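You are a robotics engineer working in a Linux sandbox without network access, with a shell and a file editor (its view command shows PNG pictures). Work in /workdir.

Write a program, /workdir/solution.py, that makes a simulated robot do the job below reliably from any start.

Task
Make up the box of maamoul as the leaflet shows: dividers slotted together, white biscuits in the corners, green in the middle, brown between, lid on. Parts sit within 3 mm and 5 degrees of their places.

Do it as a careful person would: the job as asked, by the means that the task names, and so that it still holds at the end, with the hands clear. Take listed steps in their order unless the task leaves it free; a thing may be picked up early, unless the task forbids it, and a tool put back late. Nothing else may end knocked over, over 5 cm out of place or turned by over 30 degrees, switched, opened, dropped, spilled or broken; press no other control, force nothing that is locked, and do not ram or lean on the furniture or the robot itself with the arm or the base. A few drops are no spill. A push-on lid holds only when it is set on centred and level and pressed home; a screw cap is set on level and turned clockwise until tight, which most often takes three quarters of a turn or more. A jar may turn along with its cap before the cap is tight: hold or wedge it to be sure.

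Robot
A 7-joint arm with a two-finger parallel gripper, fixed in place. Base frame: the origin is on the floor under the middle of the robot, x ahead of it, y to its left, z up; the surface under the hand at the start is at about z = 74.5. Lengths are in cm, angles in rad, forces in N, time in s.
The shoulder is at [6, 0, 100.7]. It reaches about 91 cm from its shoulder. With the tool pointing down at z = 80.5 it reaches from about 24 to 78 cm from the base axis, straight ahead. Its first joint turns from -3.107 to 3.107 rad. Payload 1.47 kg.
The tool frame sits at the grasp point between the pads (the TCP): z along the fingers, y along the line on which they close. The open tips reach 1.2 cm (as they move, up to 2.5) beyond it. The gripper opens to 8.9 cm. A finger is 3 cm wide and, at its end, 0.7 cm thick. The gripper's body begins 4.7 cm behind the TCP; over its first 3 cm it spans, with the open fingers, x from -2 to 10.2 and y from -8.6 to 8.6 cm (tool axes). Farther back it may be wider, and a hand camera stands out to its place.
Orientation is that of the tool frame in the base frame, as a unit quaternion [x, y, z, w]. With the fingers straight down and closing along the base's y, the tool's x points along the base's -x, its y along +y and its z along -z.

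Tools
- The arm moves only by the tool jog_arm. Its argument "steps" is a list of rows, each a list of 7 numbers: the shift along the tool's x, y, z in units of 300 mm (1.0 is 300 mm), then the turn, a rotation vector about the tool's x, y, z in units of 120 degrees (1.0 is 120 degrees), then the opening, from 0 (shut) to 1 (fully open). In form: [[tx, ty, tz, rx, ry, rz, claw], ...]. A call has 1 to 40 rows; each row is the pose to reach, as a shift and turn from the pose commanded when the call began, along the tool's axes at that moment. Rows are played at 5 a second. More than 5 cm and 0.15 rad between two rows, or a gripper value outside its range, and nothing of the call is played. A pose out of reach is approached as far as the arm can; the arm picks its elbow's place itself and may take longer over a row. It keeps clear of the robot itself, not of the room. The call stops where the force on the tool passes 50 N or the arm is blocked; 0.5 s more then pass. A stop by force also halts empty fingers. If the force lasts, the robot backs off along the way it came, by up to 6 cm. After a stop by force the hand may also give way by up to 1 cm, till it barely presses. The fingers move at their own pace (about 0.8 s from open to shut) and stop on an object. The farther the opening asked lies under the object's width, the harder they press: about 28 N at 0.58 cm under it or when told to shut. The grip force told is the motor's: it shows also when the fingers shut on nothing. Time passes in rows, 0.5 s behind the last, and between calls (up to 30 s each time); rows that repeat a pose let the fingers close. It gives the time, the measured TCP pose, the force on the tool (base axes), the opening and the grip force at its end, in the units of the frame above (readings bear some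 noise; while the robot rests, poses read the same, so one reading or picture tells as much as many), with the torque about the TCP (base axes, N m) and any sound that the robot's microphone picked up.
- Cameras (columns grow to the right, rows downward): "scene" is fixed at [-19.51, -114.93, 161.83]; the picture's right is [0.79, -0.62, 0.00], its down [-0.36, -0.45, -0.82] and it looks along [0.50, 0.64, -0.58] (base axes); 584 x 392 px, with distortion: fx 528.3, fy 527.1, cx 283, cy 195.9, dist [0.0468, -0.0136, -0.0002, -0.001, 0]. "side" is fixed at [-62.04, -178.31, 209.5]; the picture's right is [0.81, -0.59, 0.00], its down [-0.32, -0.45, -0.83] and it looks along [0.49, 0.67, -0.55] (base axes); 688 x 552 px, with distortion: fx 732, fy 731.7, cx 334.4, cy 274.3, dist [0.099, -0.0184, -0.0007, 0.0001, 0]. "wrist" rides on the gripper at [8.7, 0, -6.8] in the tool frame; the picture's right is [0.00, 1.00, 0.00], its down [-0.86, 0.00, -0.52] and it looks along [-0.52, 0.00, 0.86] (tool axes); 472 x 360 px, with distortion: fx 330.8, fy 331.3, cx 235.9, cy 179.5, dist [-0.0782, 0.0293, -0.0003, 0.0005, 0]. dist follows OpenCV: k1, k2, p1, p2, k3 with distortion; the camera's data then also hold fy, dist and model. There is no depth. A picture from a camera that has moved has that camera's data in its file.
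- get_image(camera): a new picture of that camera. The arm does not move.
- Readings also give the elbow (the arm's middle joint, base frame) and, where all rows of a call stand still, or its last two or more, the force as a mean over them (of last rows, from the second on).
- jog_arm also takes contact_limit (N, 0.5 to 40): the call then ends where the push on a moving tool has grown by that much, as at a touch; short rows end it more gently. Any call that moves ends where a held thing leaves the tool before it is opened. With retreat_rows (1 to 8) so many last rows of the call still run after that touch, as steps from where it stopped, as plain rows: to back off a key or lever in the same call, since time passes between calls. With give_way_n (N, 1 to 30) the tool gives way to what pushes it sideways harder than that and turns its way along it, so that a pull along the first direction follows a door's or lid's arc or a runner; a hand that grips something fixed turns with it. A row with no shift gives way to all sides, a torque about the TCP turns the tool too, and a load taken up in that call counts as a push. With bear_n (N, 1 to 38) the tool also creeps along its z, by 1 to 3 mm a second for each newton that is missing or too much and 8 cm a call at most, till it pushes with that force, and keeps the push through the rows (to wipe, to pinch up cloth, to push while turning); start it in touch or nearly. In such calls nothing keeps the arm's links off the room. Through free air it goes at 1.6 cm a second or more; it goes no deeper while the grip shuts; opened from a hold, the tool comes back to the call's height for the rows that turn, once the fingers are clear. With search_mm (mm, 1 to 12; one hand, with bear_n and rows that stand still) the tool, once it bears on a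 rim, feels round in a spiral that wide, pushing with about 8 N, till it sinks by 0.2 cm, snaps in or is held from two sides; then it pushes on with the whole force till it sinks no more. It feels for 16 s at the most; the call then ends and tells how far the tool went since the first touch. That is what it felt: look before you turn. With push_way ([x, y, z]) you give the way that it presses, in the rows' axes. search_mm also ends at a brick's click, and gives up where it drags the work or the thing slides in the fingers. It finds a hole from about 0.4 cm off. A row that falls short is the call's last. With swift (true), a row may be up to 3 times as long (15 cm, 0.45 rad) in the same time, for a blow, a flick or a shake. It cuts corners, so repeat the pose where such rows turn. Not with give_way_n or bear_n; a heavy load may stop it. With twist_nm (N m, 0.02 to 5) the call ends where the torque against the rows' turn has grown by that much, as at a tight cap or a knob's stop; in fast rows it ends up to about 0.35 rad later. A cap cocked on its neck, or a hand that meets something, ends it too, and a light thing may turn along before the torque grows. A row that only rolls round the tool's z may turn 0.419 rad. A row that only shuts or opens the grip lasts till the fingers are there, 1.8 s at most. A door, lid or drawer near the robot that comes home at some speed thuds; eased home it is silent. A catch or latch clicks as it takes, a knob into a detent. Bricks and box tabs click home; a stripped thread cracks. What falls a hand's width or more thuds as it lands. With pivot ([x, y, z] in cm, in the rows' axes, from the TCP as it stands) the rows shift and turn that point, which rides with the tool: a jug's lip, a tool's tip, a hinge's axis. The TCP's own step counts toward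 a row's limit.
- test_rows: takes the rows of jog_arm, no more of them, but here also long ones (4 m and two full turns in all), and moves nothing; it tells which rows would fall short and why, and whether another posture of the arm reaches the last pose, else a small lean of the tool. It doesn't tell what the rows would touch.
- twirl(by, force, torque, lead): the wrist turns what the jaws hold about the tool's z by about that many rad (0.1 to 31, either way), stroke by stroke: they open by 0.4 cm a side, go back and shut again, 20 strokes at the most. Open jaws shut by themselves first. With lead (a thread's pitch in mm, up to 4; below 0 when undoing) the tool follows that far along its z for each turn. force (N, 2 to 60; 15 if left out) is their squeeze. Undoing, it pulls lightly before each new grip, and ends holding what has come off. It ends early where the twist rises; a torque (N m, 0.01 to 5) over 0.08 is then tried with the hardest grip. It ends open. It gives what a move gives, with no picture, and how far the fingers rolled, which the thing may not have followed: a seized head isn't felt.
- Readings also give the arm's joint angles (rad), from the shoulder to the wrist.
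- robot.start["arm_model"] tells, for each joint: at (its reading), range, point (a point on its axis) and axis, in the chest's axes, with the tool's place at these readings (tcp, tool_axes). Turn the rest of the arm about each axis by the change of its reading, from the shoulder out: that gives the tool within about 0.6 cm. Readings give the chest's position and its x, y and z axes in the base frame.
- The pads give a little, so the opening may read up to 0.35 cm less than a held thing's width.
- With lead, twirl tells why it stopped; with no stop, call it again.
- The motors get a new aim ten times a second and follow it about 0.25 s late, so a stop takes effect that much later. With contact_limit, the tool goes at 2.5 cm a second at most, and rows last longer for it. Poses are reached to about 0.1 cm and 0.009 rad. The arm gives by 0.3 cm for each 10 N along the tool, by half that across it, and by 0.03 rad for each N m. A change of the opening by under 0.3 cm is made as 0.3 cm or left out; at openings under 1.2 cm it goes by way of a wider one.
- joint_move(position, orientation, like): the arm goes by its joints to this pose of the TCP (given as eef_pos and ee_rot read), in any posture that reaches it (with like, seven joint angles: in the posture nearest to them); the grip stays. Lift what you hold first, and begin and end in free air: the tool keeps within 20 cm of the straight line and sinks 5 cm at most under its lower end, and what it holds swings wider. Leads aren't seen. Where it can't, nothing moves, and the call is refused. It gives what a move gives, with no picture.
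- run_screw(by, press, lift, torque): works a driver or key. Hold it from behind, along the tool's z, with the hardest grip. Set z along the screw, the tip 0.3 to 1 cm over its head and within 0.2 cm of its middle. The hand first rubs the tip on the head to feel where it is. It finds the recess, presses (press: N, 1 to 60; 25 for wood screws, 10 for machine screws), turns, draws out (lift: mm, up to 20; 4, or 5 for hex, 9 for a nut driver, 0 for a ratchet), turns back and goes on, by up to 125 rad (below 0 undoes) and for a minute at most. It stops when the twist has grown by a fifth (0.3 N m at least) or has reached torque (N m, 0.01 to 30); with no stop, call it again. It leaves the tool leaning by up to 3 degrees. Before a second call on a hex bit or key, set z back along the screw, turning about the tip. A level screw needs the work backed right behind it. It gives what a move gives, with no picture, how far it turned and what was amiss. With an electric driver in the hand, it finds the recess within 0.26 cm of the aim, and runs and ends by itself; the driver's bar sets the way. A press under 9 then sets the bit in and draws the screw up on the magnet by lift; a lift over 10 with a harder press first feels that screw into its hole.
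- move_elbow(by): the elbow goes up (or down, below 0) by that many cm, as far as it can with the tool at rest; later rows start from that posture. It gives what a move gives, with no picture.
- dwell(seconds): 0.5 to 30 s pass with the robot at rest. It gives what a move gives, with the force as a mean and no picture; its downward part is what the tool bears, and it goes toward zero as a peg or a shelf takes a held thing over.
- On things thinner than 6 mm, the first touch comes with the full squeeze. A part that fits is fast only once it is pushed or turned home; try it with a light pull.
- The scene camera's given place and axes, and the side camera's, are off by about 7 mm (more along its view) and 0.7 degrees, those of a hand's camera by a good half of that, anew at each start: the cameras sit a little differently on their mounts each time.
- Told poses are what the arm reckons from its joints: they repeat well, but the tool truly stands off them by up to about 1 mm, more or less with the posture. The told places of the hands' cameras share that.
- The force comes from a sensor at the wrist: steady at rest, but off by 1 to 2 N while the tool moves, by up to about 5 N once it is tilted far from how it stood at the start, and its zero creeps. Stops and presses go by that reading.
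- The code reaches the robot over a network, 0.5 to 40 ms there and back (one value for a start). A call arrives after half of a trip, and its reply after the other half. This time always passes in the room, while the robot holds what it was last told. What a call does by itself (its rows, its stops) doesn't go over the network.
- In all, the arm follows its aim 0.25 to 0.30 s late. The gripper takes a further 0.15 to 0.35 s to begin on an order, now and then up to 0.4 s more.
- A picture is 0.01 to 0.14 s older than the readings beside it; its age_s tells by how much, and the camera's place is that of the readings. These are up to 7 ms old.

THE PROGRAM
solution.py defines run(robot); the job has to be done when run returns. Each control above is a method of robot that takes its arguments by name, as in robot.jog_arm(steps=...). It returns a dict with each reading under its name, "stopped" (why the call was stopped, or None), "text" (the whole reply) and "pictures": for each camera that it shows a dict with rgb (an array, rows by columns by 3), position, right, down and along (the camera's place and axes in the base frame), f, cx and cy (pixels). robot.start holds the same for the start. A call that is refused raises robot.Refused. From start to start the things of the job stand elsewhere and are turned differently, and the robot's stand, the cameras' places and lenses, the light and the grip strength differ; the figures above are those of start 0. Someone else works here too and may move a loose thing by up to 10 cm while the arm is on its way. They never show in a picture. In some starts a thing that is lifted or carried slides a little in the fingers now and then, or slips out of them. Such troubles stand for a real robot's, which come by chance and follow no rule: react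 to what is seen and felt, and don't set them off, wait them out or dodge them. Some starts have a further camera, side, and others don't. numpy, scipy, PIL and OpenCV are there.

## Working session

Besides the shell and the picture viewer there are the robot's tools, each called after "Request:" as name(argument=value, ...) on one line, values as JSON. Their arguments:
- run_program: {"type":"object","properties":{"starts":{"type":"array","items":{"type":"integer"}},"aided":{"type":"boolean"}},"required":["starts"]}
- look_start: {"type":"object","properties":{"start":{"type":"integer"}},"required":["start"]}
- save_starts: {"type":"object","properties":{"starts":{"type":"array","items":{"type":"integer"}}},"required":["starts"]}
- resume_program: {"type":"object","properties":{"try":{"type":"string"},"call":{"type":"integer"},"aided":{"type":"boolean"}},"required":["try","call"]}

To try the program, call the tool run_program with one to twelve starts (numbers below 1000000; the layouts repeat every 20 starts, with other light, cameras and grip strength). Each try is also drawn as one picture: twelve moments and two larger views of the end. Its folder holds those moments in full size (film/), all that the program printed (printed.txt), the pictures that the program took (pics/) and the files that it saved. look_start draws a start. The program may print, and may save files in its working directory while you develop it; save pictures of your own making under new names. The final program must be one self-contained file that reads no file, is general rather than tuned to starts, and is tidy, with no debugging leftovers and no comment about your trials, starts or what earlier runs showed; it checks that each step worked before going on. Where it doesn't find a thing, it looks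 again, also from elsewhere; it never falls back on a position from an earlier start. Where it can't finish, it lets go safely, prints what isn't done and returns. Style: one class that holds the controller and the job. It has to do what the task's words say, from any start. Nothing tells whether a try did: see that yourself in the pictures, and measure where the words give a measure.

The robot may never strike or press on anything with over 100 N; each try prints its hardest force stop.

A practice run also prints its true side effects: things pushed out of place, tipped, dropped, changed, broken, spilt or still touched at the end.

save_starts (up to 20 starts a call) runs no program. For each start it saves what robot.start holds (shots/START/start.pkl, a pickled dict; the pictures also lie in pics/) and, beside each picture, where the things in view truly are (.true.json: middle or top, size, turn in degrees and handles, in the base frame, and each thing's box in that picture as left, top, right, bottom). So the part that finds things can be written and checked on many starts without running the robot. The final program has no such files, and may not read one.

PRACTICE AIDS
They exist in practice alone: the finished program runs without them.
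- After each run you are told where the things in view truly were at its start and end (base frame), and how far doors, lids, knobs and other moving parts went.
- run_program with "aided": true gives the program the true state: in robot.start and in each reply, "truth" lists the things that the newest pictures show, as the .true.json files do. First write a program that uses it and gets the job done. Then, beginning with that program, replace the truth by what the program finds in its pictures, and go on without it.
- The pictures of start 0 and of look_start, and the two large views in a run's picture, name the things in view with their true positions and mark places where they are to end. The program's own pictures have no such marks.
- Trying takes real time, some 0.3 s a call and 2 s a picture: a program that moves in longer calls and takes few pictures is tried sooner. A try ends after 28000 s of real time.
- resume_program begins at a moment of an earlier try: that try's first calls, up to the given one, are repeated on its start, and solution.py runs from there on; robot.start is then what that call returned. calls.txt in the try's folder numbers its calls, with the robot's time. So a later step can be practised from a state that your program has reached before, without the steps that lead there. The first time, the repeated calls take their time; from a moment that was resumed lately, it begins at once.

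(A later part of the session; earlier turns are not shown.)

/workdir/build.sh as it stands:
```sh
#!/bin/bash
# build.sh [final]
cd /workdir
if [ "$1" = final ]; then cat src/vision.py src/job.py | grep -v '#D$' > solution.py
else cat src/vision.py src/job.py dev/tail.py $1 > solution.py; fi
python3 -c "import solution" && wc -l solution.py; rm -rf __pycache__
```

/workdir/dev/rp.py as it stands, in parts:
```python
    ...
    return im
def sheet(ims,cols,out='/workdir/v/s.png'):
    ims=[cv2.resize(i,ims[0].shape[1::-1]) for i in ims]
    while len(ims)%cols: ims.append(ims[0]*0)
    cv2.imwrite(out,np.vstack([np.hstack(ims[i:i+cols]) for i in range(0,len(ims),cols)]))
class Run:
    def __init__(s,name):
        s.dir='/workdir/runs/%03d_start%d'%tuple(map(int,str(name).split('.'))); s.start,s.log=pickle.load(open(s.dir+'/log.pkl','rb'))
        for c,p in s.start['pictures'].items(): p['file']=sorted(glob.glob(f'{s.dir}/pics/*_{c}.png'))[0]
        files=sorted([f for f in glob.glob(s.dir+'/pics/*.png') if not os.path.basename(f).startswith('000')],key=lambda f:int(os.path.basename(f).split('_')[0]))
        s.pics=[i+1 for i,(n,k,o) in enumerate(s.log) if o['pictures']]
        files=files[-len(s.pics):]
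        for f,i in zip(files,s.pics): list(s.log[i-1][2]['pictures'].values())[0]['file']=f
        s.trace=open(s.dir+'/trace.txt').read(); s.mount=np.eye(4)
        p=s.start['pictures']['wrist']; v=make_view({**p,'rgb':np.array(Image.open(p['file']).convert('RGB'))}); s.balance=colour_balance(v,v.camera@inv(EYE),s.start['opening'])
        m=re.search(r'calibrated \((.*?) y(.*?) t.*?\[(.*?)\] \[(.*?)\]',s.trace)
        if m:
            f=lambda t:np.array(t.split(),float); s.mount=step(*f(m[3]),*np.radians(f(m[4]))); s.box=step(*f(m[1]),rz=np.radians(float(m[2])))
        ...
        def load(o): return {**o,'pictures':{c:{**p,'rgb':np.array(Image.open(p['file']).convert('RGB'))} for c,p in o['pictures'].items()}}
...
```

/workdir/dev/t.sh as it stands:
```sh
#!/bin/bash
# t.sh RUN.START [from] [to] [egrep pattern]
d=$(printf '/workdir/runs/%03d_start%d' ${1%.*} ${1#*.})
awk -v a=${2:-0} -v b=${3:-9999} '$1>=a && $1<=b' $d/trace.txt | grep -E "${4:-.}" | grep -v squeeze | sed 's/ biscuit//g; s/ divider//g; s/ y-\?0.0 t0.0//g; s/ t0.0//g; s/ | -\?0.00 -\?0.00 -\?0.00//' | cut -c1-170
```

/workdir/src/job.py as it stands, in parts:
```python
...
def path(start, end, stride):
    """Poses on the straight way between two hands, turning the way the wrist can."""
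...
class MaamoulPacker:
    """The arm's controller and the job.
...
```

Request:
run_program(starts=[110,111,112,113,114,115,116,117,118,119,120,121])

```text
start 110: the program ran to its end; ended at 624 s after 333 calls; force stops 0; side effects: none; picture: runs/031_start110/film.png
truly, at the start (base frame, cm): inlaid box middle [50.4, 39.1, 76.8], turned -46.0 degrees; long divider middle [35.8, 57.0, 76.3], turned 45.0 degrees; short divider middle [64.6, 24.9, 76.3], turned 35.0 degrees; long divider middle [39.2, 53.6, 76.3], turned 45.0 degrees; short divider middle [67.3, 21.1, 76.3], turned 35.0 degrees; walnut maamoul middle [17.7, 64.5, 76.3], turned -45.0 degrees; walnut maamoul middle [21.9, 60.3, 76.3], turned -8.0 degrees; walnut maamoul middle [23.0, 69.8, 76.3], turned 29.0 degrees; walnut maamoul middle [28.3, 75.1, 76.3], turned 66.0 degrees; date maamoul middle [26.1, 56.0, 76.0], turned -45.0 degrees; date maamoul middle [27.2, 65.6, 76.0], turned -8.0 degrees; date maamoul middle [31.4, 61.3, 76.0], turned 29.0 degrees; date maamoul middle [32.5, 70.9, 76.0], turned 66.0 degrees; pistachio maamoul middle [38.6, 67.3, 76.1], turned 111.0 degrees; inlaid box lid middle [74.6, 10.9, 76.6], turned 35.0 degrees
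truly, at the end (base frame, cm): inlaid box middle [50.5, 39.2, 76.8], turned -45.0 degrees; long divider middle [48.4, 37.1, 76.4], turned -45.0 degrees; short divider middle [52.8, 36.9, 76.4], turned 45.0 degrees; long divider middle [52.5, 41.2, 76.4], turned -45.0 degrees; short divider middle [48.2, 41.5, 76.4], turned 45.0 degrees; walnut maamoul middle [50.0, 47.8, 76.4], turned -44.0 degrees; walnut maamoul middle [59.0, 38.8, 76.4], turned -97.0 degrees; walnut maamoul middle [50.9, 30.6, 76.4], turned 38.0 degrees; walnut maamoul middle [41.8, 39.7, 76.4], turned -30.0 degrees; date maamoul middle [54.9, 34.6, 76.1], turned -160.0 degrees; date maamoul middle [54.5, 43.3, 76.1], turned -32.0 degrees; date maamoul middle [46.3, 35.2, 76.1], turned 5.0 degrees; date maamoul middle [45.9, 43.7, 76.1], turned 89.0 degrees; pistachio maamoul middle [50.5, 39.1, 76.2], turned 39.0 degrees; inlaid box lid middle [50.5, 39.1, 80.1], turned 135.0 degrees
The box is made up.

start 111: the program ran to its end; ended at 610 s after 329 calls; force stops 0; side effects: none; picture: runs/031_start111/film.png
truly, at the start (base frame, cm): inlaid box middle [51.6, 42.6, 76.8], turned -42.0 degrees; long divider middle [34.2, 55.5, 76.3], turned 43.0 degrees; short divider middle [64.6, 27.7, 76.3], turned 30.0 degrees; long divider middle [37.4, 51.9, 76.3], turned 43.0 degrees; short divider middle [66.9, 23.8, 76.3], turned 30.0 degrees; walnut maamoul middle [16.3, 63.8, 76.3], turned -47.0 degrees; walnut maamoul middle [20.4, 59.4, 76.3], turned -10.0 degrees; walnut maamoul middle [21.8, 68.9, 76.3], turned 27.0 degrees; walnut maamoul middle [27.3, 73.9, 76.3], turned 64.0 degrees; date maamoul middle [24.4, 54.9, 76.0], turned -47.0 degrees; date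 maamoul middle [25.9, 64.4, 76.0], turned -10.0 degrees; date maamoul middle [30.0, 60.0, 76.0], turned 27.0 degrees; date maamoul middle [31.4, 69.5, 76.0], turned 64.0 degrees; pistachio maamoul middle [37.3, 64.3, 76.1], turned -23.0 degrees; inlaid box lid middle [73.3, 12.9, 76.6], turned 30.0 degrees; maamoul tray middle [29.4, 60.6, 75.1], turned -47.0 degrees
truly, at the end (base frame, cm): inlaid box middle [51.7, 42.6, 76.8], turned -42.0 degrees; long divider middle [49.8, 40.4, 76.4], turned -42.0 degrees; short divider middle [54.1, 40.5, 76.4], turned 48.0 degrees; long divider middle [53.6, 44.8, 76.4], turned -42.0 degrees; short divider middle [49.4, 44.7, 76.4], turned 48.0 degrees; walnut maamoul middle [60.3, 42.6, 76.4], turned -127.0 degrees; walnut maamoul middle [50.8, 51.2, 76.4], turned -20.0 degrees; walnut maamoul middle [52.6, 34.1, 76.4], turned 39.0 degrees; walnut maamoul middle [43.2, 42.5, 76.4], turned -33.0 degrees; date maamoul middle [55.6, 47.0, 76.1], turned -69.0 degrees; date maamoul middle [56.6, 38.3, 76.1], turned -122.0 degrees; date maamoul middle [47.8, 38.3, 76.1], turned 6.0 degrees; date maamoul middle [46.9, 46.8, 76.1], turned 95.0 degrees; pistachio maamoul middle [51.6, 42.7, 76.2], turned -88.0 degrees; inlaid box lid middle [51.7, 42.6, 80.1], turned 138.0 degrees
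The box is made up.

start 112: the program ran to its end; ended at 603 s after 325 calls; force stops 0; side effects: none; picture: runs/031_start112/film.png
truly, at the start (base frame, cm): inlaid box middle [51.1, 27.3, 76.8], turned -47.0 degrees; long divider middle [33.4, 41.1, 76.3], turned 46.0 degrees; short divider middle [64.8, 13.2, 76.3], turned 31.0 degrees; long divider middle [36.9, 37.8, 76.3], turned 46.0 degrees; short divider middle [67.2, 9.2, 76.3], turned 31.0 degrees; walnut maamoul middle [15.2, 48.5, 76.3], turned -44.0 degrees; walnut maamoul middle [19.5, 44.3, 76.3], turned -7.0 degrees; walnut maamoul middle [20.4, 53.9, 76.3], turned 30.0 degrees; walnut maamoul middle [25.7, 59.2, 76.3], turned 67.0 degrees; date maamoul middle [23.8, 40.1, 76.0], turned -44.0 degrees; date maamoul middle [24.7, 49.7, 76.0], turned -7.0 degrees; date maamoul middle [29.0, 45.5, 76.0], turned 30.0 degrees; date maamoul middle [30.0, 55.0, 76.0], turned 67.0 degrees; pistachio maamoul middle [34.2, 50.8, 76.1], turned -44.0 degrees; inlaid box lid middle [73.6, -1.6, 76.6], turned 31.0 degrees; maamoul tray middle [28.4, 46.0, 75.1], turned -44.0 degrees
truly, at the end (base frame, cm): inlaid box middle [51.2, 27.3, 76.8], turned -47.0 degrees; long divider middle [49.1, 25.3, 76.4], turned -47.0 degrees; short divider middle [53.4, 25.0, 76.4], turned 43.0 degrees; long divider middle [53.4, 29.3, 76.4], turned -47.0 degrees; short divider middle [49.0, 29.6, 76.4], turned 43.0 degrees; walnut maamoul middle [51.0, 35.8, 76.4], turned -67.0 degrees; walnut maamoul middle [51.4, 18.6, 76.4], turned 2.0 degrees; walnut maamoul middle [59.8, 26.6, 76.4], turned -59.0 degrees; walnut maamoul middle [42.6, 27.9, 76.4], turned 6.0 degrees; date maamoul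 middle [55.6, 22.6, 76.1], turned -156.0 degrees; date maamoul middle [55.5, 31.3, 76.1], turned -31.0 degrees; date maamoul middle [47.1, 23.4, 76.1], turned 9.0 degrees; date maamoul middle [46.8, 32.0, 76.1], turned 127.0 degrees; pistachio maamoul middle [51.2, 27.3, 76.2], turned -80.0 degrees; inlaid box lid middle [51.3, 27.4, 80.1], turned 133.0 degrees
The box is made up.

start 113: the program ran to its end; ended at 616 s after 327 calls; force stops 0; side effects: none; picture: runs/031_start113/film.png
truly, at the start (base frame, cm): inlaid box middle [53.2, 29.8, 76.8], turned -38.0 degrees; long divider middle [34.8, 42.2, 76.3], turned 45.0 degrees; short divider middle [60.4, 9.0, 76.3], turned 59.0 degrees; long divider middle [38.2, 38.8, 76.3], turned 45.0 degrees; short divider middle [64.4, 6.7, 76.3], turned 59.0 degrees; walnut maamoul middle [16.7, 49.8, 76.3], turned -45.0 degrees; walnut maamoul middle [20.9, 45.5, 76.3], turned -8.0 degrees; walnut maamoul middle [22.0, 55.1, 76.3], turned 29.0 degrees; walnut maamoul middle [27.3, 60.4, 76.3], turned 66.0 degrees; date maamoul middle [25.2, 41.3, 76.0], turned -45.0 degrees; date maamoul middle [26.2, 50.9, 76.0], turned -8.0 degrees; date maamoul middle [30.5, 46.6, 76.0], turned 29.0 degrees; date maamoul middle [31.5, 56.2, 76.0], turned 66.0 degrees; pistachio maamoul middle [36.7, 50.9, 76.1], turned -73.0 degrees; inlaid box lid middle [75.1, 0.1, 76.6], turned 59.0 degrees; maamoul tray middle [29.9, 47.2, 75.1], turned -45.0 degrees
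truly, at the end (base frame, cm): inlaid box middle [53.2, 29.9, 76.8], turned -38.0 degrees; long divider middle [51.5, 27.6, 76.4], turned -38.0 degrees; short divider middle [55.8, 27.9, 76.4], turned 52.0 degrees; long divider middle [55.1, 32.2, 76.4], turned -38.0 degrees; short divider middle [50.7, 31.9, 76.4], turned 52.0 degrees; walnut maamoul middle [61.8, 30.5, 76.4], turned -124.0 degrees; walnut maamoul middle [51.8, 38.4, 76.4], turned -5.0 degrees; walnut maamoul middle [54.7, 21.4, 76.4], turned 45.0 degrees; walnut maamoul middle [44.6, 29.3, 76.4], turned -62.0 degrees; date maamoul middle [58.3, 25.9, 76.1], turned -146.0 degrees; date maamoul middle [56.9, 34.5, 76.1], turned -22.0 degrees; date maamoul middle [49.7, 25.4, 76.1], turned 18.0 degrees; date maamoul middle [48.2, 33.9, 76.1], turned 92.0 degrees; pistachio maamoul middle [53.3, 29.9, 76.2], turned -132.0 degrees; inlaid box lid middle [53.2, 30.0, 80.1], turned 142.0 degrees
The box is made up.

start 114: the program ran to its end; ended at 644 s after 336 calls; force stops 0; side effects: none; picture: runs/031_start114/film.png
truly, at the start (base frame, cm): inlaid box middle [51.9, 6.7, 76.8], turned -92.0 degrees; long divider middle [49.5, 29.9, 76.3], turned 0.0 degrees; short divider middle [47.9, -11.2, 76.3], turned -5.0 degrees; long divider middle [49.5, 25.1, 76.3], turned 0.0 degrees; short divider middle [47.5, -15.8, 76.3], turned -5.0 degrees; walnut maamoul middle [42.1, 48.1, 76.3], turned -90.0 degrees; walnut maamoul middle [42.1, 42.1, 76.3], turned -53.0 degrees; walnut maamoul middle [49.6, 48.1, 76.3], turned -16.0 degrees; walnut maamoul middle [58.6, 48.2, 76.3], turned 12.0 degrees; date maamoul middle [43.0, 35.2, 76.0], turned -138.0 degrees;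 date maamoul middle [49.6, 42.1, 76.0], turned -53.0 degrees; date maamoul middle [49.6, 36.1, 76.0], turned -16.0 degrees; date maamoul middle [57.1, 42.1, 76.0], turned 21.0 degrees; pistachio maamoul middle [57.1, 36.1, 76.1], turned -90.0 degrees; inlaid box lid middle [46.4, -28.3, 76.6], turned -5.0 degrees; maamoul tray middle [49.6, 36.9, 75.1], turned -90.0 degrees
truly, at the end (base frame, cm): inlaid box middle [52.1, 6.5, 76.8], turned -91.0 degrees; long divider middle [49.2, 6.6, 76.4], turned 89.0 degrees; short divider middle [52.0, 3.3, 76.4], turned -1.0 degrees; long divider middle [55.0, 6.5, 76.4], turned 89.0 degrees; short divider middle [52.2, 9.7, 76.4], turned -1.0 degrees; walnut maamoul middle [57.7, 0.0, 76.4], turned 180.0 degrees; walnut maamoul middle [58.0, 12.8, 76.4], turned -69.0 degrees; walnut maamoul middle [46.3, 0.1, 76.4], turned -29.0 degrees; walnut maamoul middle [46.5, 13.0, 76.4], turned -94.0 degrees; date maamoul middle [52.0, 0.1, 76.1], turned 87.0 degrees; date maamoul middle [57.9, 6.3, 76.1], turned -100.0 degrees; date maamoul middle [46.3, 6.6, 76.1], turned -56.0 degrees; date maamoul middle [52.3, 12.9, 76.1], turned 74.0 degrees; pistachio maamoul middle [52.1, 6.5, 76.2], turned -135.0 degrees; inlaid box lid middle [52.1, 6.5, 80.1], turned 89.0 degrees
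Trouble with a white biscuit: the white biscuit is not where it was
The box is made up.

start 115: the program ran to its end; ended at 629 s after 337 calls; force stops 0; side effects: none; picture: runs/031_start115/film.png
truly, at the start (base frame, cm): inlaid box middle [54.1, 29.1, 76.8], turned -38.0 degrees; long divider middle [34.5, 41.1, 76.3], turned 46.0 degrees; short divider middle [63.1, 13.3, 76.3], turned 44.0 degrees; long divider middle [38.0, 37.8, 76.3], turned 46.0 degrees; short divider middle [66.4, 10.0, 76.3], turned 44.0 degrees; walnut maamoul middle [16.2, 48.4, 76.3], turned -44.0 degrees; walnut maamoul middle [20.5, 44.2, 76.3], turned -7.0 degrees; walnut maamoul middle [21.4, 53.8, 76.3], turned 30.0 degrees; walnut maamoul middle [26.6, 59.2, 76.3], turned 67.0 degrees; date maamoul middle [24.9, 40.0, 76.0], turned -44.0 degrees; date maamoul middle [25.7, 49.6, 76.0], turned -7.0 degrees; date maamoul middle [30.1, 45.4, 76.0], turned 30.0 degrees; date maamoul middle [30.9, 55.0, 76.0], turned 67.0 degrees; pistachio maamoul middle [35.3, 50.8, 76.1], turned -44.0 degrees; inlaid box lid middle [75.1, 1.0, 76.6], turned 44.0 degrees
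truly, at the end (base frame, cm): inlaid box middle [54.3, 29.1, 76.8], turned -38.0 degrees; long divider middle [52.5, 26.9, 76.4], turned -38.0 degrees; short divider middle [56.8, 27.2, 76.4], turned 52.0 degrees; long divider middle [56.0, 31.4, 76.4], turned -38.0 degrees; short divider middle [51.7, 31.2, 76.4], turned 52.0 degrees; walnut maamoul middle [52.9, 37.6, 76.4], turned -28.0 degrees; walnut maamoul middle [55.8, 20.7, 76.4], turned 14.0 degrees; walnut maamoul middle [62.9, 29.8, 76.4], turned -54.0 degrees; walnut maamoul middle [45.8, 28.4, 76.4], turned 88.0 degrees; date maamoul middle [59.4, 25.2, 76.1], turned -143.0 degrees; date maamoul middle [57.9, 33.7, 76.1], turned -27.0 degrees; date maamoul middle [50.8, 24.6, 76.1], turned 20.0 degrees; date maamoul middle [49.2, 33.1, 76.1], turned 98.0 degrees; pistachio maamoul middle [54.3, 29.2, 76.2], turned -97.0 degrees; inlaid box lid middle [54.3, 29.2, 80.1], turned 142.0 degrees; maamoul tray middle [29.5, 46.0, 75.1], turned -44.0 degrees
Trouble with a white biscuit: the white biscuit is not where it was
The box is made up.

start 116: the program ran to its end; ended at 626 s after 334 calls; force stops 0; side effects: none; picture: runs/031_start116/film.png
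truly, at the start (base frame, cm): inlaid box middle [49.5, -11.2, 76.8], turned -83.0 degrees; long divider middle [49.5, 10.2, 76.3], turned 0.0 degrees; short divider middle [45.9, -28.9, 76.3], turned 2.0 degrees; long divider middle [49.5, 5.4, 76.3], turned 0.0 degrees; short divider middle [46.1, -33.5, 76.3], turned 2.0 degrees; walnut maamoul middle [42.0, 28.4, 76.3], turned -90.0 degrees; walnut maamoul middle [42.0, 22.4, 76.3], turned -53.0 degrees; walnut maamoul middle [49.5, 28.4, 76.3], turned -16.0 degrees; walnut maamoul middle [57.0, 28.4, 76.3], turned 21.0 degrees; date maamoul middle [42.0, 16.4, 76.0], turned -90.0 degrees; date maamoul middle [49.5, 22.4, 76.0], turned -53.0 degrees; date maamoul middle [49.5, 16.4, 76.0], turned -16.0 degrees; date maamoul middle [57.0, 22.4, 76.0], turned 21.0 degrees; pistachio maamoul middle [57.0, 16.4, 76.1], turned -90.0 degrees; inlaid box lid middle [46.6, -46.1, 76.6], turned 2.0 degrees; maamoul tray middle [49.5, 17.2, 75.1], turned -90.0 degrees
truly, at the end (base frame, cm): inlaid box middle [49.6, -11.2, 76.8], turned -83.0 degrees; long divider middle [46.8, -11.5, 76.4], turned -83.0 degrees; short divider middle [50.0, -14.4, 76.4], turned 7.0 degrees; long divider middle [52.5, -10.9, 76.4], turned -83.0 degrees; short divider middle [49.2, -8.0, 76.4], turned 7.0 degrees; walnut maamoul middle [56.0, -16.9, 76.4], turned -169.0 degrees; walnut maamoul middle [44.6, -18.3, 76.4], turned -40.0 degrees; walnut maamoul middle [54.6, -4.1, 76.4], turned -24.0 degrees; walnut maamoul middle [43.2, -5.5, 76.4], turned -112.0 degrees; date maamoul middle [50.4, -17.5, 76.1], turned 163.0 degrees; date maamoul middle [55.3, -10.5, 76.1], turned -92.0 degrees; date maamoul middle [43.8, -11.9,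 76.1], turned -38.0 degrees; date maamoul middle [48.9, -4.8, 76.1], turned 22.0 degrees; pistachio maamoul middle [49.5, -11.1, 76.2], turned -176.0 degrees; inlaid box lid middle [49.7, -11.1, 80.1], turned 97.0 degrees; maamoul box leaflet middle [75.7, -4.7, 87.8], turned -91.0 degrees
The box is made up.

start 117: the program ran to its end; ended at 618 s after 330 calls; force stops 0; side effects: none; picture: runs/031_start117/film.png
truly, at the start (base frame, cm): inlaid box middle [50.7, -21.9, 76.8], turned -88.0 degrees; long divider middle [49.5, 0.2, 76.3], turned 0.0 degrees; short divider middle [48.4, -41.1, 76.3], turned -4.0 degrees; long divider middle [49.5, -4.6, 76.3], turned 0.0 degrees; short divider middle [48.1, -45.7, 76.3], turned -4.0 degrees; walnut maamoul middle [42.0, 18.4, 76.3], turned -90.0 degrees; walnut maamoul middle [42.0, 12.4, 76.3], turned -53.0 degrees; walnut maamoul middle [49.5, 18.4, 76.3], turned -16.0 degrees; walnut maamoul middle [57.0, 18.4, 76.3], turned 21.0 degrees; date maamoul middle [40.4, 4.6, 76.0], turned 131.0 degrees; date maamoul middle [49.5, 12.4, 76.0], turned -53.0 degrees; date maamoul middle [49.5, 6.4, 76.0], turned -16.0 degrees; date maamoul middle [57.0, 12.4, 76.0], turned 21.0 degrees; pistachio maamoul middle [57.0, 6.4, 76.1], turned -90.0 degrees; inlaid box lid middle [47.2, -58.3, 76.6], turned -4.0 degrees; balcony door left sash middle [63.9, 39.1, 110.7], slid to 0.0 (shut 0.0, open 60.0)
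truly, at the end (base frame, cm): inlaid box middle [50.9, -22.1, 76.8], turned -87.0 degrees; long divider middle [48.0, -22.2, 76.4], turned -87.0 degrees; short divider middle [51.1, -25.3, 76.4], turned 3.0 degrees; long divider middle [53.8, -22.0, 76.4], turned -87.0 degrees; short divider middle [50.7, -18.9, 76.4], turned 3.0 degrees; walnut maamoul middle [45.5, -28.7, 76.4], turned -111.0 degrees; walnut maamoul middle [56.3, -15.5, 76.4], turned -32.0 degrees; walnut maamoul middle [56.9, -28.3, 76.4], turned -96.0 degrees; walnut maamoul middle [44.8, -16.0, 76.4], turned 52.0 degrees; date maamoul middle [51.2, -28.5, 76.1], turned 37.0 degrees; date maamoul middle [56.7, -21.8, 76.1], turned -74.0 degrees; date maamoul middle [45.1, -22.4, 76.1], turned -20.0 degrees; date maamoul middle [50.6, -15.7, 76.1], turned 46.0 degrees; pistachio maamoul middle [50.9, -22.1, 76.2], turned -159.0 degrees; inlaid box lid middle [50.9, -22.1, 80.1], turned 93.0 degrees; maamoul tray middle [49.5, 7.2, 75.1], turned -90.0 degrees
truly, parts that move: balcony door left sash slides from 0 (shut) to 600 (open) mm: 0 at the start, 0 to 0 on the way, 0 at the end
Trouble with a white biscuit: the white biscuit is not where it was
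The box is made up.

start 118: the program ran to its end; ended at 637 s after 337 calls; force stops 0; side effects: none; picture: runs/031_start118/film.png
truly, at the start (base frame, cm): inlaid box middle [47.6, 5.1, 76.8], turned -83.0 degrees; long divider middle [48.4, 30.4, 76.3], turned -2.0 degrees; short divider middle [49.0, -13.0, 76.3], turned 1.0 degrees; long divider middle [48.3, 25.6, 76.3], turned -2.0 degrees; short divider middle [49.1, -17.6, 76.3], turned 1.0 degrees; walnut maamoul middle [41.5, 48.8, 76.3], turned -92.0 degrees; walnut maamoul middle [41.3, 42.8, 76.3], turned -55.0 degrees; walnut maamoul middle [49.0, 48.6, 76.3], turned -18.0 degrees; walnut maamoul middle [56.5, 48.4, 76.3], turned 19.0 degrees; date maamoul middle [41.1, 36.8, 76.0], turned -92.0 degrees; date maamoul middle [48.8, 42.6, 76.0], turned -55.0 degrees; date maamoul middle [48.6, 36.6, 76.0], turned -18.0 degrees; date maamoul middle [56.3, 42.4, 76.0], turned 19.0 degrees; pistachio maamoul middle [56.1, 36.4, 76.1], turned -92.0 degrees; inlaid box lid middle [49.3, -30.2, 76.6], turned 1.0 degrees; maamoul box leaflet middle [76.5, 6.8, 87.8], turned -90.0 degrees
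truly, at the end (base frame, cm): inlaid box middle [47.6, 5.1, 76.8], turned -83.0 degrees; long divider middle [44.7, 4.8, 76.4], turned 97.0 degrees; short divider middle [48.0, 1.9, 76.4], turned 6.0 degrees; long divider middle [50.5, 5.4, 76.4], turned 97.0 degrees; short divider middle [47.2, 8.3, 76.4], turned 6.0 degrees; walnut maamoul middle [52.6, 12.1, 76.4], turned -61.0 degrees; walnut maamoul middle [42.6, -1.9, 76.4], turned -38.0 degrees; walnut maamoul middle [41.1, 10.8, 76.4], turned -118.0 degrees; date maamoul middle [48.3, -1.4, 76.1], turned 141.0 degrees; date maamoul middle [53.4, 5.7, 76.1], turned -103.0 degrees; date maamoul middle [41.9, 4.4, 76.1], turned -58.0 degrees; date maamoul middle [46.8, 11.5, 76.1], turned 14.0 degrees; pistachio maamoul middle [47.6, 5.1, 76.2], turned 172.0 degrees; inlaid box lid middle [47.6, 5.0, 80.1], turned 97.0 degrees; maamoul box leaflet middle [76.5, 6.8, 87.8], turned -90.0 degrees
Trouble with a lid: stopped in row 4: the held thing left the tool
The box is made up.

start 119: the program ran to its end; ended at 929 s after 482 calls; force stops 1, the hardest at 92 N; side effects: none; picture: runs/031_start119/film.png
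truly, at the start (base frame, cm): inlaid box middle [54.5, -18.3, 76.8], turned -92.0 degrees; long divider middle [49.5, 5.2, 76.3], turned 0.0 degrees; short divider middle [45.6, -34.4, 76.3], turned -3.0 degrees; long divider middle [49.5, 0.4, 76.3], turned 0.0 degrees; short divider middle [45.4, -39.0, 76.3], turned -3.0 degrees; walnut maamoul middle [42.0, 23.4, 76.3], turned -90.0 degrees; walnut maamoul middle [42.0, 17.4, 76.3], turned -53.0 degrees; walnut maamoul middle [49.5, 23.4, 76.3], turned -16.0 degrees; walnut maamoul middle [57.0, 23.4, 76.3], turned 21.0 degrees; date maamoul middle [42.0, 11.4, 76.0], turned -90.0 degrees; date maamoul middle [49.5, 17.4, 76.0], turned -53.0 degrees; date maamoul middle [49.5, 11.4, 76.0], turned -16.0 degrees; date maamoul middle [57.0, 17.4, 76.0], turned 21.0 degrees; pistachio maamoul middle [57.0, 11.4, 76.1], turned -90.0 degrees; inlaid box lid middle [44.9, -51.6, 76.6], turned -3.0 degrees; balcony door left sash middle [63.9, 44.1, 110.7], slid to 0.0 (shut 0.0, open 60.0)
truly, at the end (base frame, cm): inlaid box middle [55.6, -18.4, 76.8], turned -91.0 degrees; long divider middle [52.7, -18.4, 76.4], turned -91.0 degrees; short divider middle [55.5, -21.7, 76.4], turned -1.0 degrees; long divider middle [58.5, -18.5, 76.4], turned -91.0 degrees; short divider middle [55.7, -15.2, 76.4], turned -1.0 degrees; walnut maamoul middle [61.6, -12.2, 76.4], turned -101.0 degrees; walnut maamoul middle [49.7, -24.7, 76.4], turned -39.0 degrees; walnut maamoul middle [61.2, -25.0, 76.4], turned -101.0 degrees; walnut maamoul middle [49.9, -11.9, 76.4], turned -36.0 degrees; date maamoul middle [55.5, -24.9, 76.1], turned 174.0 degrees; date maamoul middle [61.4, -18.6, 76.1], turned -80.0 degrees; date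 maamoul middle [49.8, -18.4, 76.1], turned -31.0 degrees; date maamoul middle [55.8, -12.1, 76.1], turned 74.0 degrees; pistachio maamoul middle [55.6, -18.5, 76.2], turned -107.0 degrees; inlaid box lid middle [55.6, -18.5, 80.1], turned 88.0 degrees; maamoul tray middle [49.5, 12.2, 75.1], turned -90.0 degrees
truly, parts that move: balcony door left sash slides from 0 (shut) to 600 (open) mm: 0 at the start, 0 to 0 on the way, 0 at the end
Trouble with a short divider: the divider does not enter its grooves
The box is made up.

start 120: the program ran to its end; ended at 632 s after 340 calls; force stops 1, the hardest at 66 N; side effects: none; picture: runs/031_start120/film.png
truly, at the start (base frame, cm): inlaid box middle [47.3, -21.8, 76.8], turned -90.0 degrees; long divider middle [48.4, 0.3, 76.3], turned 1.0 degrees; short divider middle [47.1, -41.5, 76.3], turned -8.0 degrees; long divider middle [48.5, -4.5, 76.3], turned 1.0 degrees; short divider middle [46.5, -46.0, 76.3], turned -8.0 degrees; walnut maamoul middle [40.6, 18.4, 76.3], turned -89.0 degrees; walnut maamoul middle [40.7, 12.4, 76.3], turned -52.0 degrees; walnut maamoul middle [48.1, 18.5, 76.3], turned -15.0 degrees; walnut maamoul middle [55.6, 18.6, 76.3], turned 22.0 degrees; date maamoul middle [40.8, 6.4, 76.0], turned -89.0 degrees; date maamoul middle [48.2, 12.5, 76.0], turned -52.0 degrees; date maamoul middle [47.0, 5.3, 76.0], turned -123.0 degrees; date maamoul middle [55.7, 12.6, 76.0], turned 22.0 degrees; pistachio maamoul middle [56.7, 4.8, 76.1], turned -99.0 degrees; inlaid box lid middle [44.8, -58.5, 76.6], turned -8.0 degrees; maamoul tray middle [48.3, 7.3, 75.1], turned -89.0 degrees
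truly, at the end (base frame, cm): inlaid box middle [47.3, -21.9, 76.8], turned -90.0 degrees; long divider middle [44.4, -21.8, 76.4], turned -90.0 degrees; short divider middle [47.3, -25.1, 76.4], turned 0.0 degrees; long divider middle [50.2, -21.9, 76.4], turned -90.0 degrees; short divider middle [47.3, -18.7, 76.4], turned 0.0 degrees; walnut maamoul middle [53.0, -28.2, 76.4], turned -176.0 degrees; walnut maamoul middle [53.1, -15.5, 76.4], turned -66.0 degrees; walnut maamoul middle [41.5, -28.1, 76.4], turned -7.0 degrees; walnut maamoul middle [41.6, -15.5, 76.4], turned -121.0 degrees; date maamoul middle [47.3, -28.3, 76.1], turned 167.0 degrees; date maamoul middle [53.1, -21.9, 76.1], turned -71.0 degrees; date maamoul middle [41.6, -21.8, 76.1], turned -134.0 degrees; date maamoul middle [47.4, -15.4, 76.1], turned 42.0 degrees; pistachio maamoul middle [47.3, -21.9, 76.2], turned -172.0 degrees; inlaid box lid middle [47.3, -21.9, 80.1], turned 90.0 degrees; maamoul tray middle [48.3, 7.3, 75.1], turned -89.0 degrees
The box is made up.

start 121: the program ran to its end; ended at 644 s after 344 calls; force stops 0; side effects: none; picture: runs/031_start121/film.png
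truly, at the start (base frame, cm): inlaid box middle [53.1, -8.1, 76.8], turned -90.0 degrees; long divider middle [48.0, 14.8, 76.3], turned -2.0 degrees; short divider middle [42.9, -26.4, 76.3], turned 9.0 degrees; long divider middle [47.8, 10.0, 76.3], turned -2.0 degrees; short divider middle [43.6, -30.9, 76.3], turned 9.0 degrees; walnut maamoul middle [41.2, 33.3, 76.3], turned -92.0 degrees; walnut maamoul middle [41.0, 27.3, 76.3], turned -55.0 degrees; walnut maamoul middle [48.7, 33.0, 76.3], turned -18.0 degrees; walnut maamoul middle [56.2, 32.7, 76.3], turned 19.0 degrees; date maamoul middle [40.7, 21.3, 76.0], turned -92.0 degrees; date maamoul middle [48.5, 27.0, 76.0], turned -55.0 degrees; date maamoul middle [48.2, 21.0, 76.0], turned -18.0 degrees; date maamoul middle [56.0, 26.7, 76.0], turned 19.0 degrees; pistachio maamoul middle [55.7, 20.7, 76.1], turned -92.0 degrees; inlaid box lid middle [45.7, -43.3, 76.6], turned 9.0 degrees; maamoul tray middle [48.3, 21.8, 75.1], turned -92.0 degrees
truly, at the end (base frame, cm): inlaid box middle [53.1, -8.1, 76.8], turned -90.0 degrees; long divider middle [50.3, -8.1, 76.4], turned -90.0 degrees; short divider middle [53.2, -11.3, 76.4], turned 0.0 degrees; long divider middle [56.1, -8.2, 76.4], turned -90.0 degrees; short divider middle [53.2, -5.0, 76.4], turned 0.0 degrees; walnut maamoul middle [58.9, -14.5, 76.4], turned -178.0 degrees; walnut maamoul middle [47.3, -14.5, 76.4], turned -57.0 degrees; walnut maamoul middle [59.0, -1.9, 76.4], turned -32.0 degrees; walnut maamoul middle [47.4, -1.7, 76.4], turned -34.0 degrees; date maamoul middle [53.2, -14.6, 76.1], turned 145.0 degrees; date maamoul middle [47.4, -8.2, 76.1], turned -88.0 degrees; date maamoul middle [53.2, -1.7, 76.1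], turned 43.0 degrees; date maamoul middle [58.9, -8.2, 76.1], turned -15.0 degrees; pistachio maamoul middle [53.1, -8.1, 76.2], turned -113.0 degrees; inlaid box lid middle [53.2, -8.1, 80.1], turned 90.0 degrees
The box is made up.
```

```bash
cd /workdir; ls runs/031_start119; for s in 119 120; do grep -vE '^[0-9]+ [0-9.]+ s (jog_arm|get_image|dwell|joint_move)$' runs/031_start$s/calls.txt | head; cat runs/031_start$s/printed.txt | cut -c1-200; done; ls runs/031_start118/pics/*.png | wc -l; awk '{printf "%s:%s%s ", $1, int($2), substr($4,1,1)}' runs/031_start120/calls.txt | cut -c1-1100; echo; awk '{printf "%s:%s%s ", $1, int($2), substr($4,1,1)}' runs/031_start119/calls.txt | cut -c1-2400
```

```text
calls.txt
film
film.png
pics
printed.txt
solution.py
Trouble with a short divider: the divider does not enter its grooves
The box is made up.
The box is made up.
80
1:2j 2:2g 3:7j 4:9j 5:9g 6:12j 7:12g 8:16j 9:16g 10:19j 11:19g 12:23j 13:23g 14:27j 15:27g 16:30j 17:30g 18:35j 19:35g 20:37j 21:37g 22:40j 23:40g 24:44j 25:44g 26:45j 27:45g 28:48j 29:49j 30:51j 31:55j 32:55g 33:56j 34:57j 35:60j 36:63j 37:64j 38:66j 39:69j 40:73j 41:77j 42:77g 43:81j 44:81g 45:84j 46:85g 47:86j 48:86g 49:89j 50:90j 51:92j 52:96j 53:96g 54:97j 55:98j 56:100j 57:104j 58:105j 59:107j 60:110j 61:114j 62:117j 63:117g 64:122j 65:122g 66:126j 67:126g 68:127j 69:127g 70:130j 71:132j 72:133j 73:136j 74:136g 75:137j 76:138j 77:139j 78:141j 79:143j 80:144j 81:146j 82:149j 83:153j 84:155j 85:157j 86:161j 87:161g 88:165j 89:165g 90:169j 91:169g 92:170j 93:170g 94:173j 95:174j 96:176j 97:180j 98:180g 99:181j 100:183j 101:185j 102:186j 103:188j 104:191j 105:195j 106:199j 107:199g 108:204j 109:204g 110:209j 111:211j 112:211g 113:214j 114:215j 115:217j 116:218j 117:220j 118:221j 119:222j 120:224j 121:225d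 122:226d 123:231j 124:232j 125:232g 126:233j 127:237j 128:238j 129:239j 130:242j 131:242g 132:245j 133:247j 134:251j 135:254j 136:255j 137:257j 138:257g 139:263j 140:263g 141:268j

1:1j 2:1g 3:7j 4:9j 5:9g 6:12j 7:12g 8:15j 9:15g 10:20j 11:20g 12:23j 13:23g 14:27j 15:27g 16:31j 17:31g 18:34j 19:34g 20:39j 21:39g 22:41j 23:41g 24:44j 25:44g 26:47j 27:47g 28:50j 29:50g 30:52j 31:52g 32:55j 33:57j 34:58j 35:62j 36:62g 37:63j 38:64j 39:67j 40:71j 41:73j 42:74j 43:77j 44:81j 45:85j 46:85g 47:90j 48:90g 49:92j 50:96j 51:96g 52:98j 53:98g 54:101j 55:102j 56:104j 57:108j 58:108g 59:109j 60:112j 61:116j 62:117j 63:118j 64:121j 65:126j 66:129j 67:129g 68:134j 69:134g 70:138j 71:138g 72:140j 73:140g 74:143j 75:144j 76:145j 77:149j 78:149g 79:150j 80:152j 81:154j 82:156j 83:161j 84:162j 85:164j 86:164g 87:165j 88:168j 89:170j 90:172j 91:176j 92:177j 93:180j 94:180g 95:181j 96:182j 97:184j 98:186j 99:188j 100:193j 101:194j 102:196j 103:196g 104:197j 105:200j 106:202j 107:204j 108:209j 109:210j 110:212j 111:212g 112:213j 113:216j 114:217j 115:220j 116:224j 117:225j 118:227j 119:227g 120:228j 121:229j 122:232j 123:234j 124:236j 125:237j 126:240j 127:244j 128:248j 129:248g 130:252j 131:252g 132:256j 133:256g 134:258j 135:258g 136:261j 137:262j 138:264j 139:268j 140:268g 141:269j 142:271j 143:273j 144:275j 145:280j 146:281j 147:283j 148:283g 149:284j 150:287j 151:289j 152:291j 153:296j 154:297j 155:299j 156:299g 157:300j 158:303j 159:305j 160:307j 161:311j 162:312j 163:315j 164:315g 165:316j 166:318j 167:320j 168:322j 169:327j 170:328j 171:330j 172:330g 173:331j 174:334j 175:336j 176:338j 177:343j 178:344j 179:346j 180:346g 181:347j 182:350j 183:352j 184:354j 185:358j 186:359j 187:364j 188:371j 189:372j 190:374j 191:378j 192:378g 193:382j 194:382g 195:385j 196:385g 197:388j 198:388g 199:391j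 200:391g 201:394j 202:394g 203:405j 204:405g 205:408j 206:408g 207:410j 208:410g 209:413j 210:415j 211:416j 212:420j 213:420g 214:421j 215:424j 216:425j 217:428j 218:432j 219:433j 220:435j 221:435g 222:436j 223:437j 224:440j 225:442j 226:444j 227:449j 228:450j 229:452j 230:452g 231:453j 232:456j 233:457j 234:460j 235:464j 236:465j 237:467j 238:467g 239:468j 240:471j 241:473j 242:475j 243:480j 244:481j 245:483j 246:483g 247:484j 248:487j 249:489j 250:491j 251:495j 252:496j 253:499j 254:499g 255:500j 256:500j 257:501j 258:502j 259:505j 260:507j 261:508j 262:509j 263:512j 264:517j 265:520j 266:520g 267:525j 268:525g 269:530j 270:532j 271:532g 272:535j 273:537j 274:538j 275:540j 276:541j 277:542d 278:543d 279:548j 280:550j 281:550g 282:551j 283:555j 284:556j 285:558j 2
```

```bash
cd /workdir && cat > dev/ps.py <<'E'
"""ps.py RUN.START cols scale i j k... : sheet of the i-th pictures (negative from the end; a:b:c ranges)"""
import sys,glob,os,cv2,numpy as np
d='/workdir/runs/%03d_start%d'%tuple(map(int,sys.argv[1].split('.')))
fs=sorted(glob.glob(d+'/pics/*wrist.png'),key=lambda f:int(os.path.basename(f).split('_')[0]))
calls=[l.split()[0] for l in open(d+'/calls.txt') if 'get_image' in l][-len(fs):]
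cols,sc=int(sys.argv[2]),float(sys.argv[3]); idx=[]
for a in sys.argv[4:]: idx+=list(range(*map(int,a.split(':')))) if ':' in a else [int(a)]
ims=[]
for i in idx:
    im=cv2.resize(np.uint8(255*(cv2.imread(fs[i])/255.)**.7),None,fx=sc,fy=sc,interpolation=cv2.INTER_AREA if sc<1 else cv2.INTER_CUBIC)
    cv2.putText(im,'%d c%s'%(i,calls[i]),(4,14),0,.5,(0,255,255),1); ims.append(im)
while len(ims)%cols: ims.append(ims[0]*0)
cv2.imwrite('/workdir/v/s.png',np.vstack([np.hstack(ims[i:i+cols]) for i in range(0,len(ims),cols)]))
E
python3 dev/ps.py 31.118 4 0.65 -8:0
```

```text
(no output)
```

View /workdir/v/s.png

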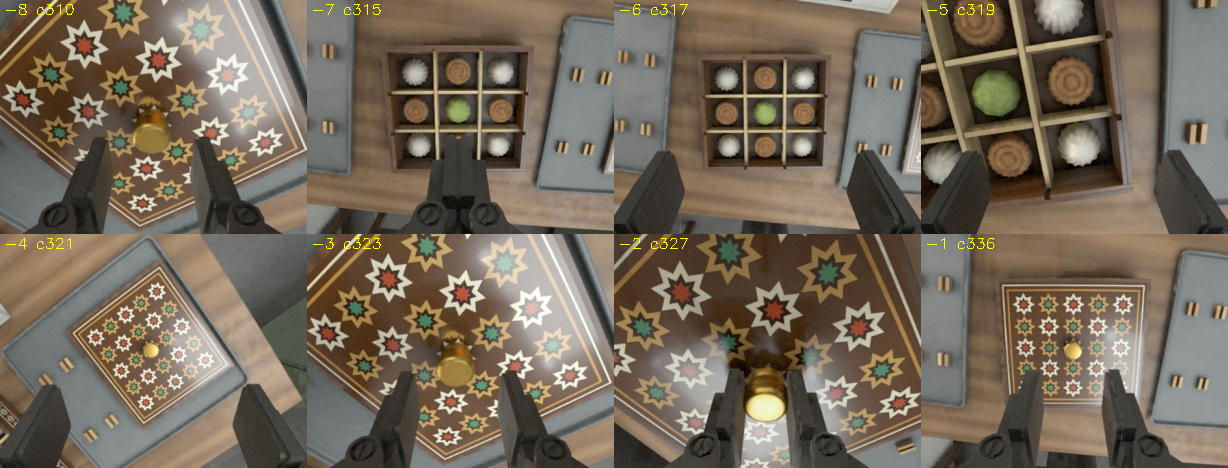

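```bash
cd /workdir && cat > dev/x11.py <<'E'

_pack = MaamoulPacker.pack
def pack(self, shape, seat, **k):
    if shape.thin: _pack(self, shape, seat, **k)
MaamoulPacker.pack = pack
E
./build.sh; python3 dev/ps.py 31.119 4 0.65 0 1 2 3 4 9 10 11 22 23 24 26
```

```text
1332 solution.py
```

View /workdir/v/s.png

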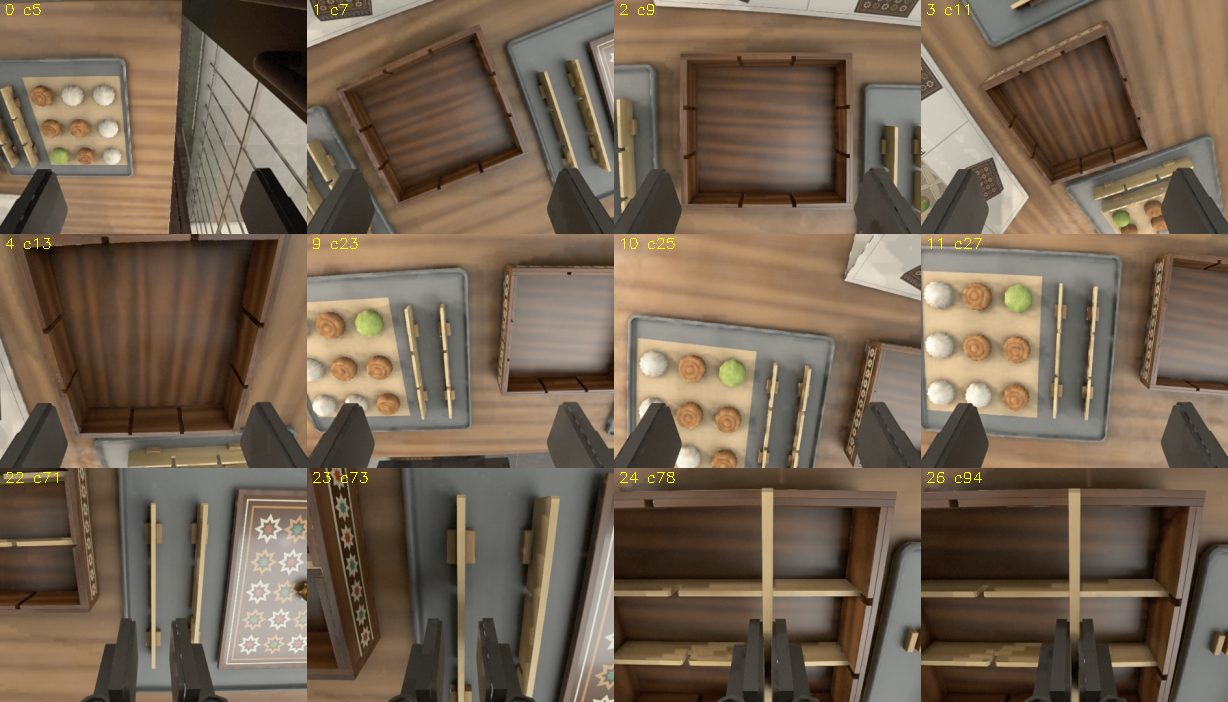

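Request:
run_program(starts=[119,120], aided=true)

```text
start 119: the program ran to its end; ended at 645 s after 338 calls; force stops 1, the hardest at 92 N; side effects: none; picture: runs/032_start119/film.png
truly, at the start (base frame, cm): inlaid box middle [54.5, -18.3, 76.8], turned -92.0 degrees; long divider middle [49.5, 5.2, 76.3], turned 0.0 degrees; short divider middle [45.6, -34.4, 76.3], turned -3.0 degrees; long divider middle [49.5, 0.4, 76.3], turned 0.0 degrees; short divider middle [45.4, -39.0, 76.3], turned -3.0 degrees; walnut maamoul middle [42.0, 23.4, 76.3], turned -90.0 degrees; walnut maamoul middle [42.0, 17.4, 76.3], turned -53.0 degrees; walnut maamoul middle [49.5, 23.4, 76.3], turned -16.0 degrees; walnut maamoul middle [57.0, 23.4, 76.3], turned 21.0 degrees; date maamoul middle [42.0, 11.4, 76.0], turned -90.0 degrees; date maamoul middle [49.5, 17.4, 76.0], turned -53.0 degrees; date maamoul middle [49.5, 11.4, 76.0], turned -16.0 degrees; date maamoul middle [57.0, 17.4, 76.0], turned 21.0 degrees; pistachio maamoul middle [57.0, 11.4, 76.1], turned -90.0 degrees; inlaid box lid middle [44.9, -51.6, 76.6], turned -3.0 degrees; balcony door left sash middle [63.9, 44.1, 110.7], slid to 0.0 (shut 0.0, open 60.0)
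truly, at the end (base frame, cm): inlaid box middle [54.6, -18.4, 76.8], turned -91.0 degrees; long divider middle [51.7, -18.4, 76.4], turned -91.0 degrees; short divider middle [54.5, -21.6, 76.4], turned -1.0 degrees; long divider middle [57.5, -18.5, 76.4], turned -91.0 degrees; short divider middle [54.7, -15.2, 76.4], turned -2.0 degrees; walnut maamoul middle [60.5, -12.2, 76.4], turned -99.0 degrees; walnut maamoul middle [48.7, -24.6, 76.4], turned -39.0 degrees; walnut maamoul middle [60.2, -25.0, 76.4], turned -101.0 degrees; walnut maamoul middle [48.9, -11.8, 76.4], turned -36.0 degrees; date maamoul middle [54.5, -24.8, 76.1], turned 164.0 degrees; date maamoul middle [60.4, -18.6, 76.1], turned -80.0 degrees; date maamoul middle [48.9, -18.2, 76.1], turned -32.0 degrees; date maamoul middle [54.9, -12.1, 76.1], turned 74.0 degrees; pistachio maamoul middle [54.6, -18.4, 76.2], turned -107.0 degrees; inlaid box lid middle [54.6, -18.4, 80.1], turned 89.0 degrees; maamoul tray middle [49.5, 12.2, 75.1], turned -90.0 degrees
truly, parts that move: balcony door left sash slides from 0 (shut) to 600 (open) mm: 0 at the start, 0 to 0 on the way, 0 at the end
The box is made up.

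start 120: the program ran to its end; ended at 636 s after 345 calls; force stops 1, the hardest at 64 N; side effects: none; picture: runs/032_start120/film.png
truly, at the start (base frame, cm): inlaid box middle [47.3, -21.8, 76.8], turned -90.0 degrees; long divider middle [48.4, 0.3, 76.3], turned 1.0 degrees; short divider middle [47.1, -41.5, 76.3], turned -8.0 degrees; long divider middle [48.5, -4.5, 76.3], turned 1.0 degrees; short divider middle [46.5, -46.0, 76.3], turned -8.0 degrees; walnut maamoul middle [40.6, 18.4, 76.3], turned -89.0 degrees; walnut maamoul middle [40.7, 12.4, 76.3], turned -52.0 degrees; walnut maamoul middle [48.1, 18.5, 76.3], turned -15.0 degrees; walnut maamoul middle [55.6, 18.6, 76.3], turned 22.0 degrees; date maamoul middle [40.8, 6.4, 76.0], turned -89.0 degrees; date maamoul middle [48.2, 12.5, 76.0], turned -52.0 degrees; date maamoul middle [47.0, 5.3, 76.0], turned -123.0 degrees; date maamoul middle [55.7, 12.6, 76.0], turned 22.0 degrees; pistachio maamoul middle [56.7, 4.8, 76.1], turned -99.0 degrees; inlaid box lid middle [44.8, -58.5, 76.6], turned -8.0 degrees; maamoul tray middle [48.3, 7.3, 75.1], turned -89.0 degrees
truly, at the end (base frame, cm): inlaid box middle [47.1, -21.9, 76.8], turned -91.0 degrees; long divider middle [44.2, -21.9, 76.4], turned -91.0 degrees; short divider middle [47.0, -25.1, 76.4], turned -1.0 degrees; long divider middle [50.0, -22.0, 76.4], turned -91.0 degrees; short divider middle [47.2, -18.8, 76.4], turned -1.0 degrees; walnut maamoul middle [52.7, -28.4, 76.4], turned -177.0 degrees; walnut maamoul middle [41.1, -28.3, 76.4], turned -38.0 degrees; walnut maamoul middle [52.9, -15.6, 76.4], turned -25.0 degrees; walnut maamoul middle [41.4, -15.4, 76.4], turned -122.0 degrees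; date maamoul middle [47.0, -28.4, 76.1], turned 168.0 degrees; date maamoul middle [52.9, -22.0, 76.1], turned -71.0 degrees; date maamoul middle [41.3, -21.9, 76.1], turned -134.0 degrees; date maamoul middle [47.2, -15.5, 76.1], turned 41.0 degrees; pistachio maamoul middle [47.0, -22.0, 76.2], turned -173.0 degrees; inlaid box lid middle [47.1, -22.0, 80.1], turned 89.0 degrees; maamoul tray middle [48.3, 7.3, 75.1], turned -89.0 degrees
Trouble with a short divider: stopped in row 6: the held thing left the tool
The box is made up.
```

```bash
cd /workdir && cp keep/solution_031.py solution.py; python3 - <<'E'
import pickle,numpy as np
for st in (119,120):
    s,log=pickle.load(open('runs/032_start%d/log.pkl'%st,'rb'))
    for i,(n,k,o) in enumerate(log):
        t=o.get('stopped') or ''
        if t and 'as much as was asked' not in t and 'left the tool' not in t:
            print(st,i+1,n,{a:b for a,b in k.items() if a!='steps'},len(k.get('steps',[])),np.round(k['steps'][-1],3)); print('   ',o['text'].replace('\n',' | ')[:900]); print('   before:',log[i-1][2].get('eef_pos'),log[i-1][2].get('force'))
E
bash dev/t.sh 32.119 0 125 'found box|SEARCH|calib|held|miss|short by|RIM|level|pressed|seated|TROUBLE'
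```

```text
7 found box [('(54.44 -18.24 80.22 y88.6)', 0.68)]
19 calibrated (54.42 -18.36 79.16 y-91.6) [-0.036 -0.267  1.048] [-0.208  0.23   0.193] [0.76, 0.75, 0.77, 0.83, 0.83, 0.76]
21 SEARCHING long long 0
36 held long (-0.07 0.01 0.00 | 0.00 -0.00 0.28) 0.96 0.4 26.0
37 miss (-0.02 0.01 -0.02 | 0.20 -0.03 0.28)
39 short by (-0.01 0.08 -0.00 | -0.01 -0.04 -0.11) [-0.7, 0.2, 0.0] [-0.04, 0.0, 0.06]
43 pressed (0.08 0.02 -0.03 | 0.10 0.05 -0.12)
45 seated long (-0.03 -0.00 0.09 | 0.00 -0.05 0.00) 0.92
57 held long (-0.06 0.00 0.00 | 0.00 -0.00 0.18) 0.95 0.4 26.3
58 miss (0.02 0.03 0.00 | -0.07 0.04 0.22)
60 short by (0.05 0.02 -0.03 | 0.01 -0.04 0.21) [-0.1, 0.1, -0.1] [-0.05, 0.03, 0.0]
64 pressed (0.07 0.04 -0.03 | 0.31 -0.09 -0.04)
66 seated long (0.03 0.00 -0.09 | -0.00 -0.09 -0.00) 0.95
77 held short (0.09 0.00 -0.00 | -0.00 -0.00 -0.08) 0.95 0.4 25.9
79 miss (0.06 0.01 0.02 | 0.01 0.11 0.21)
81 short by (0.36 0.00 1.53 | 0.01 0.11 0.21) [0.3, 0.0, -0.1] [0.0, 0.05, 0.02]
85 pressed (0.06 -0.01 -0.05 | -0.04 0.11 0.10)
87 seated short (0.00 -0.00 0.01 | 0.00 -0.05 -0.00) 0.95
98 held short (-0.07 0.01 0.00 | 0.00 -0.00 0.08) 0.99 0.4 26.1
102 miss (0.09 -0.01 0.06 | 0.12 0.23 0.13)
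104 short by (0.32 -0.01 1.53 | 0.23 0.46 0.11) [0.0, -0.4, -0.5] [0.04, 0.01, 0.03]
108 pressed (0.01 0.02 -0.04 | -0.07 -0.14 0.03)
110 seated short (0.01 -0.00 0.04 | 0.00 0.23 -0.00) 0.95
125 held white (0.04 0.01 0.05) 0.65 3.96 1.5Traceback (most recent call last):
  File "<stdin>", line 7, in <module>
KeyError: 'steps'
```

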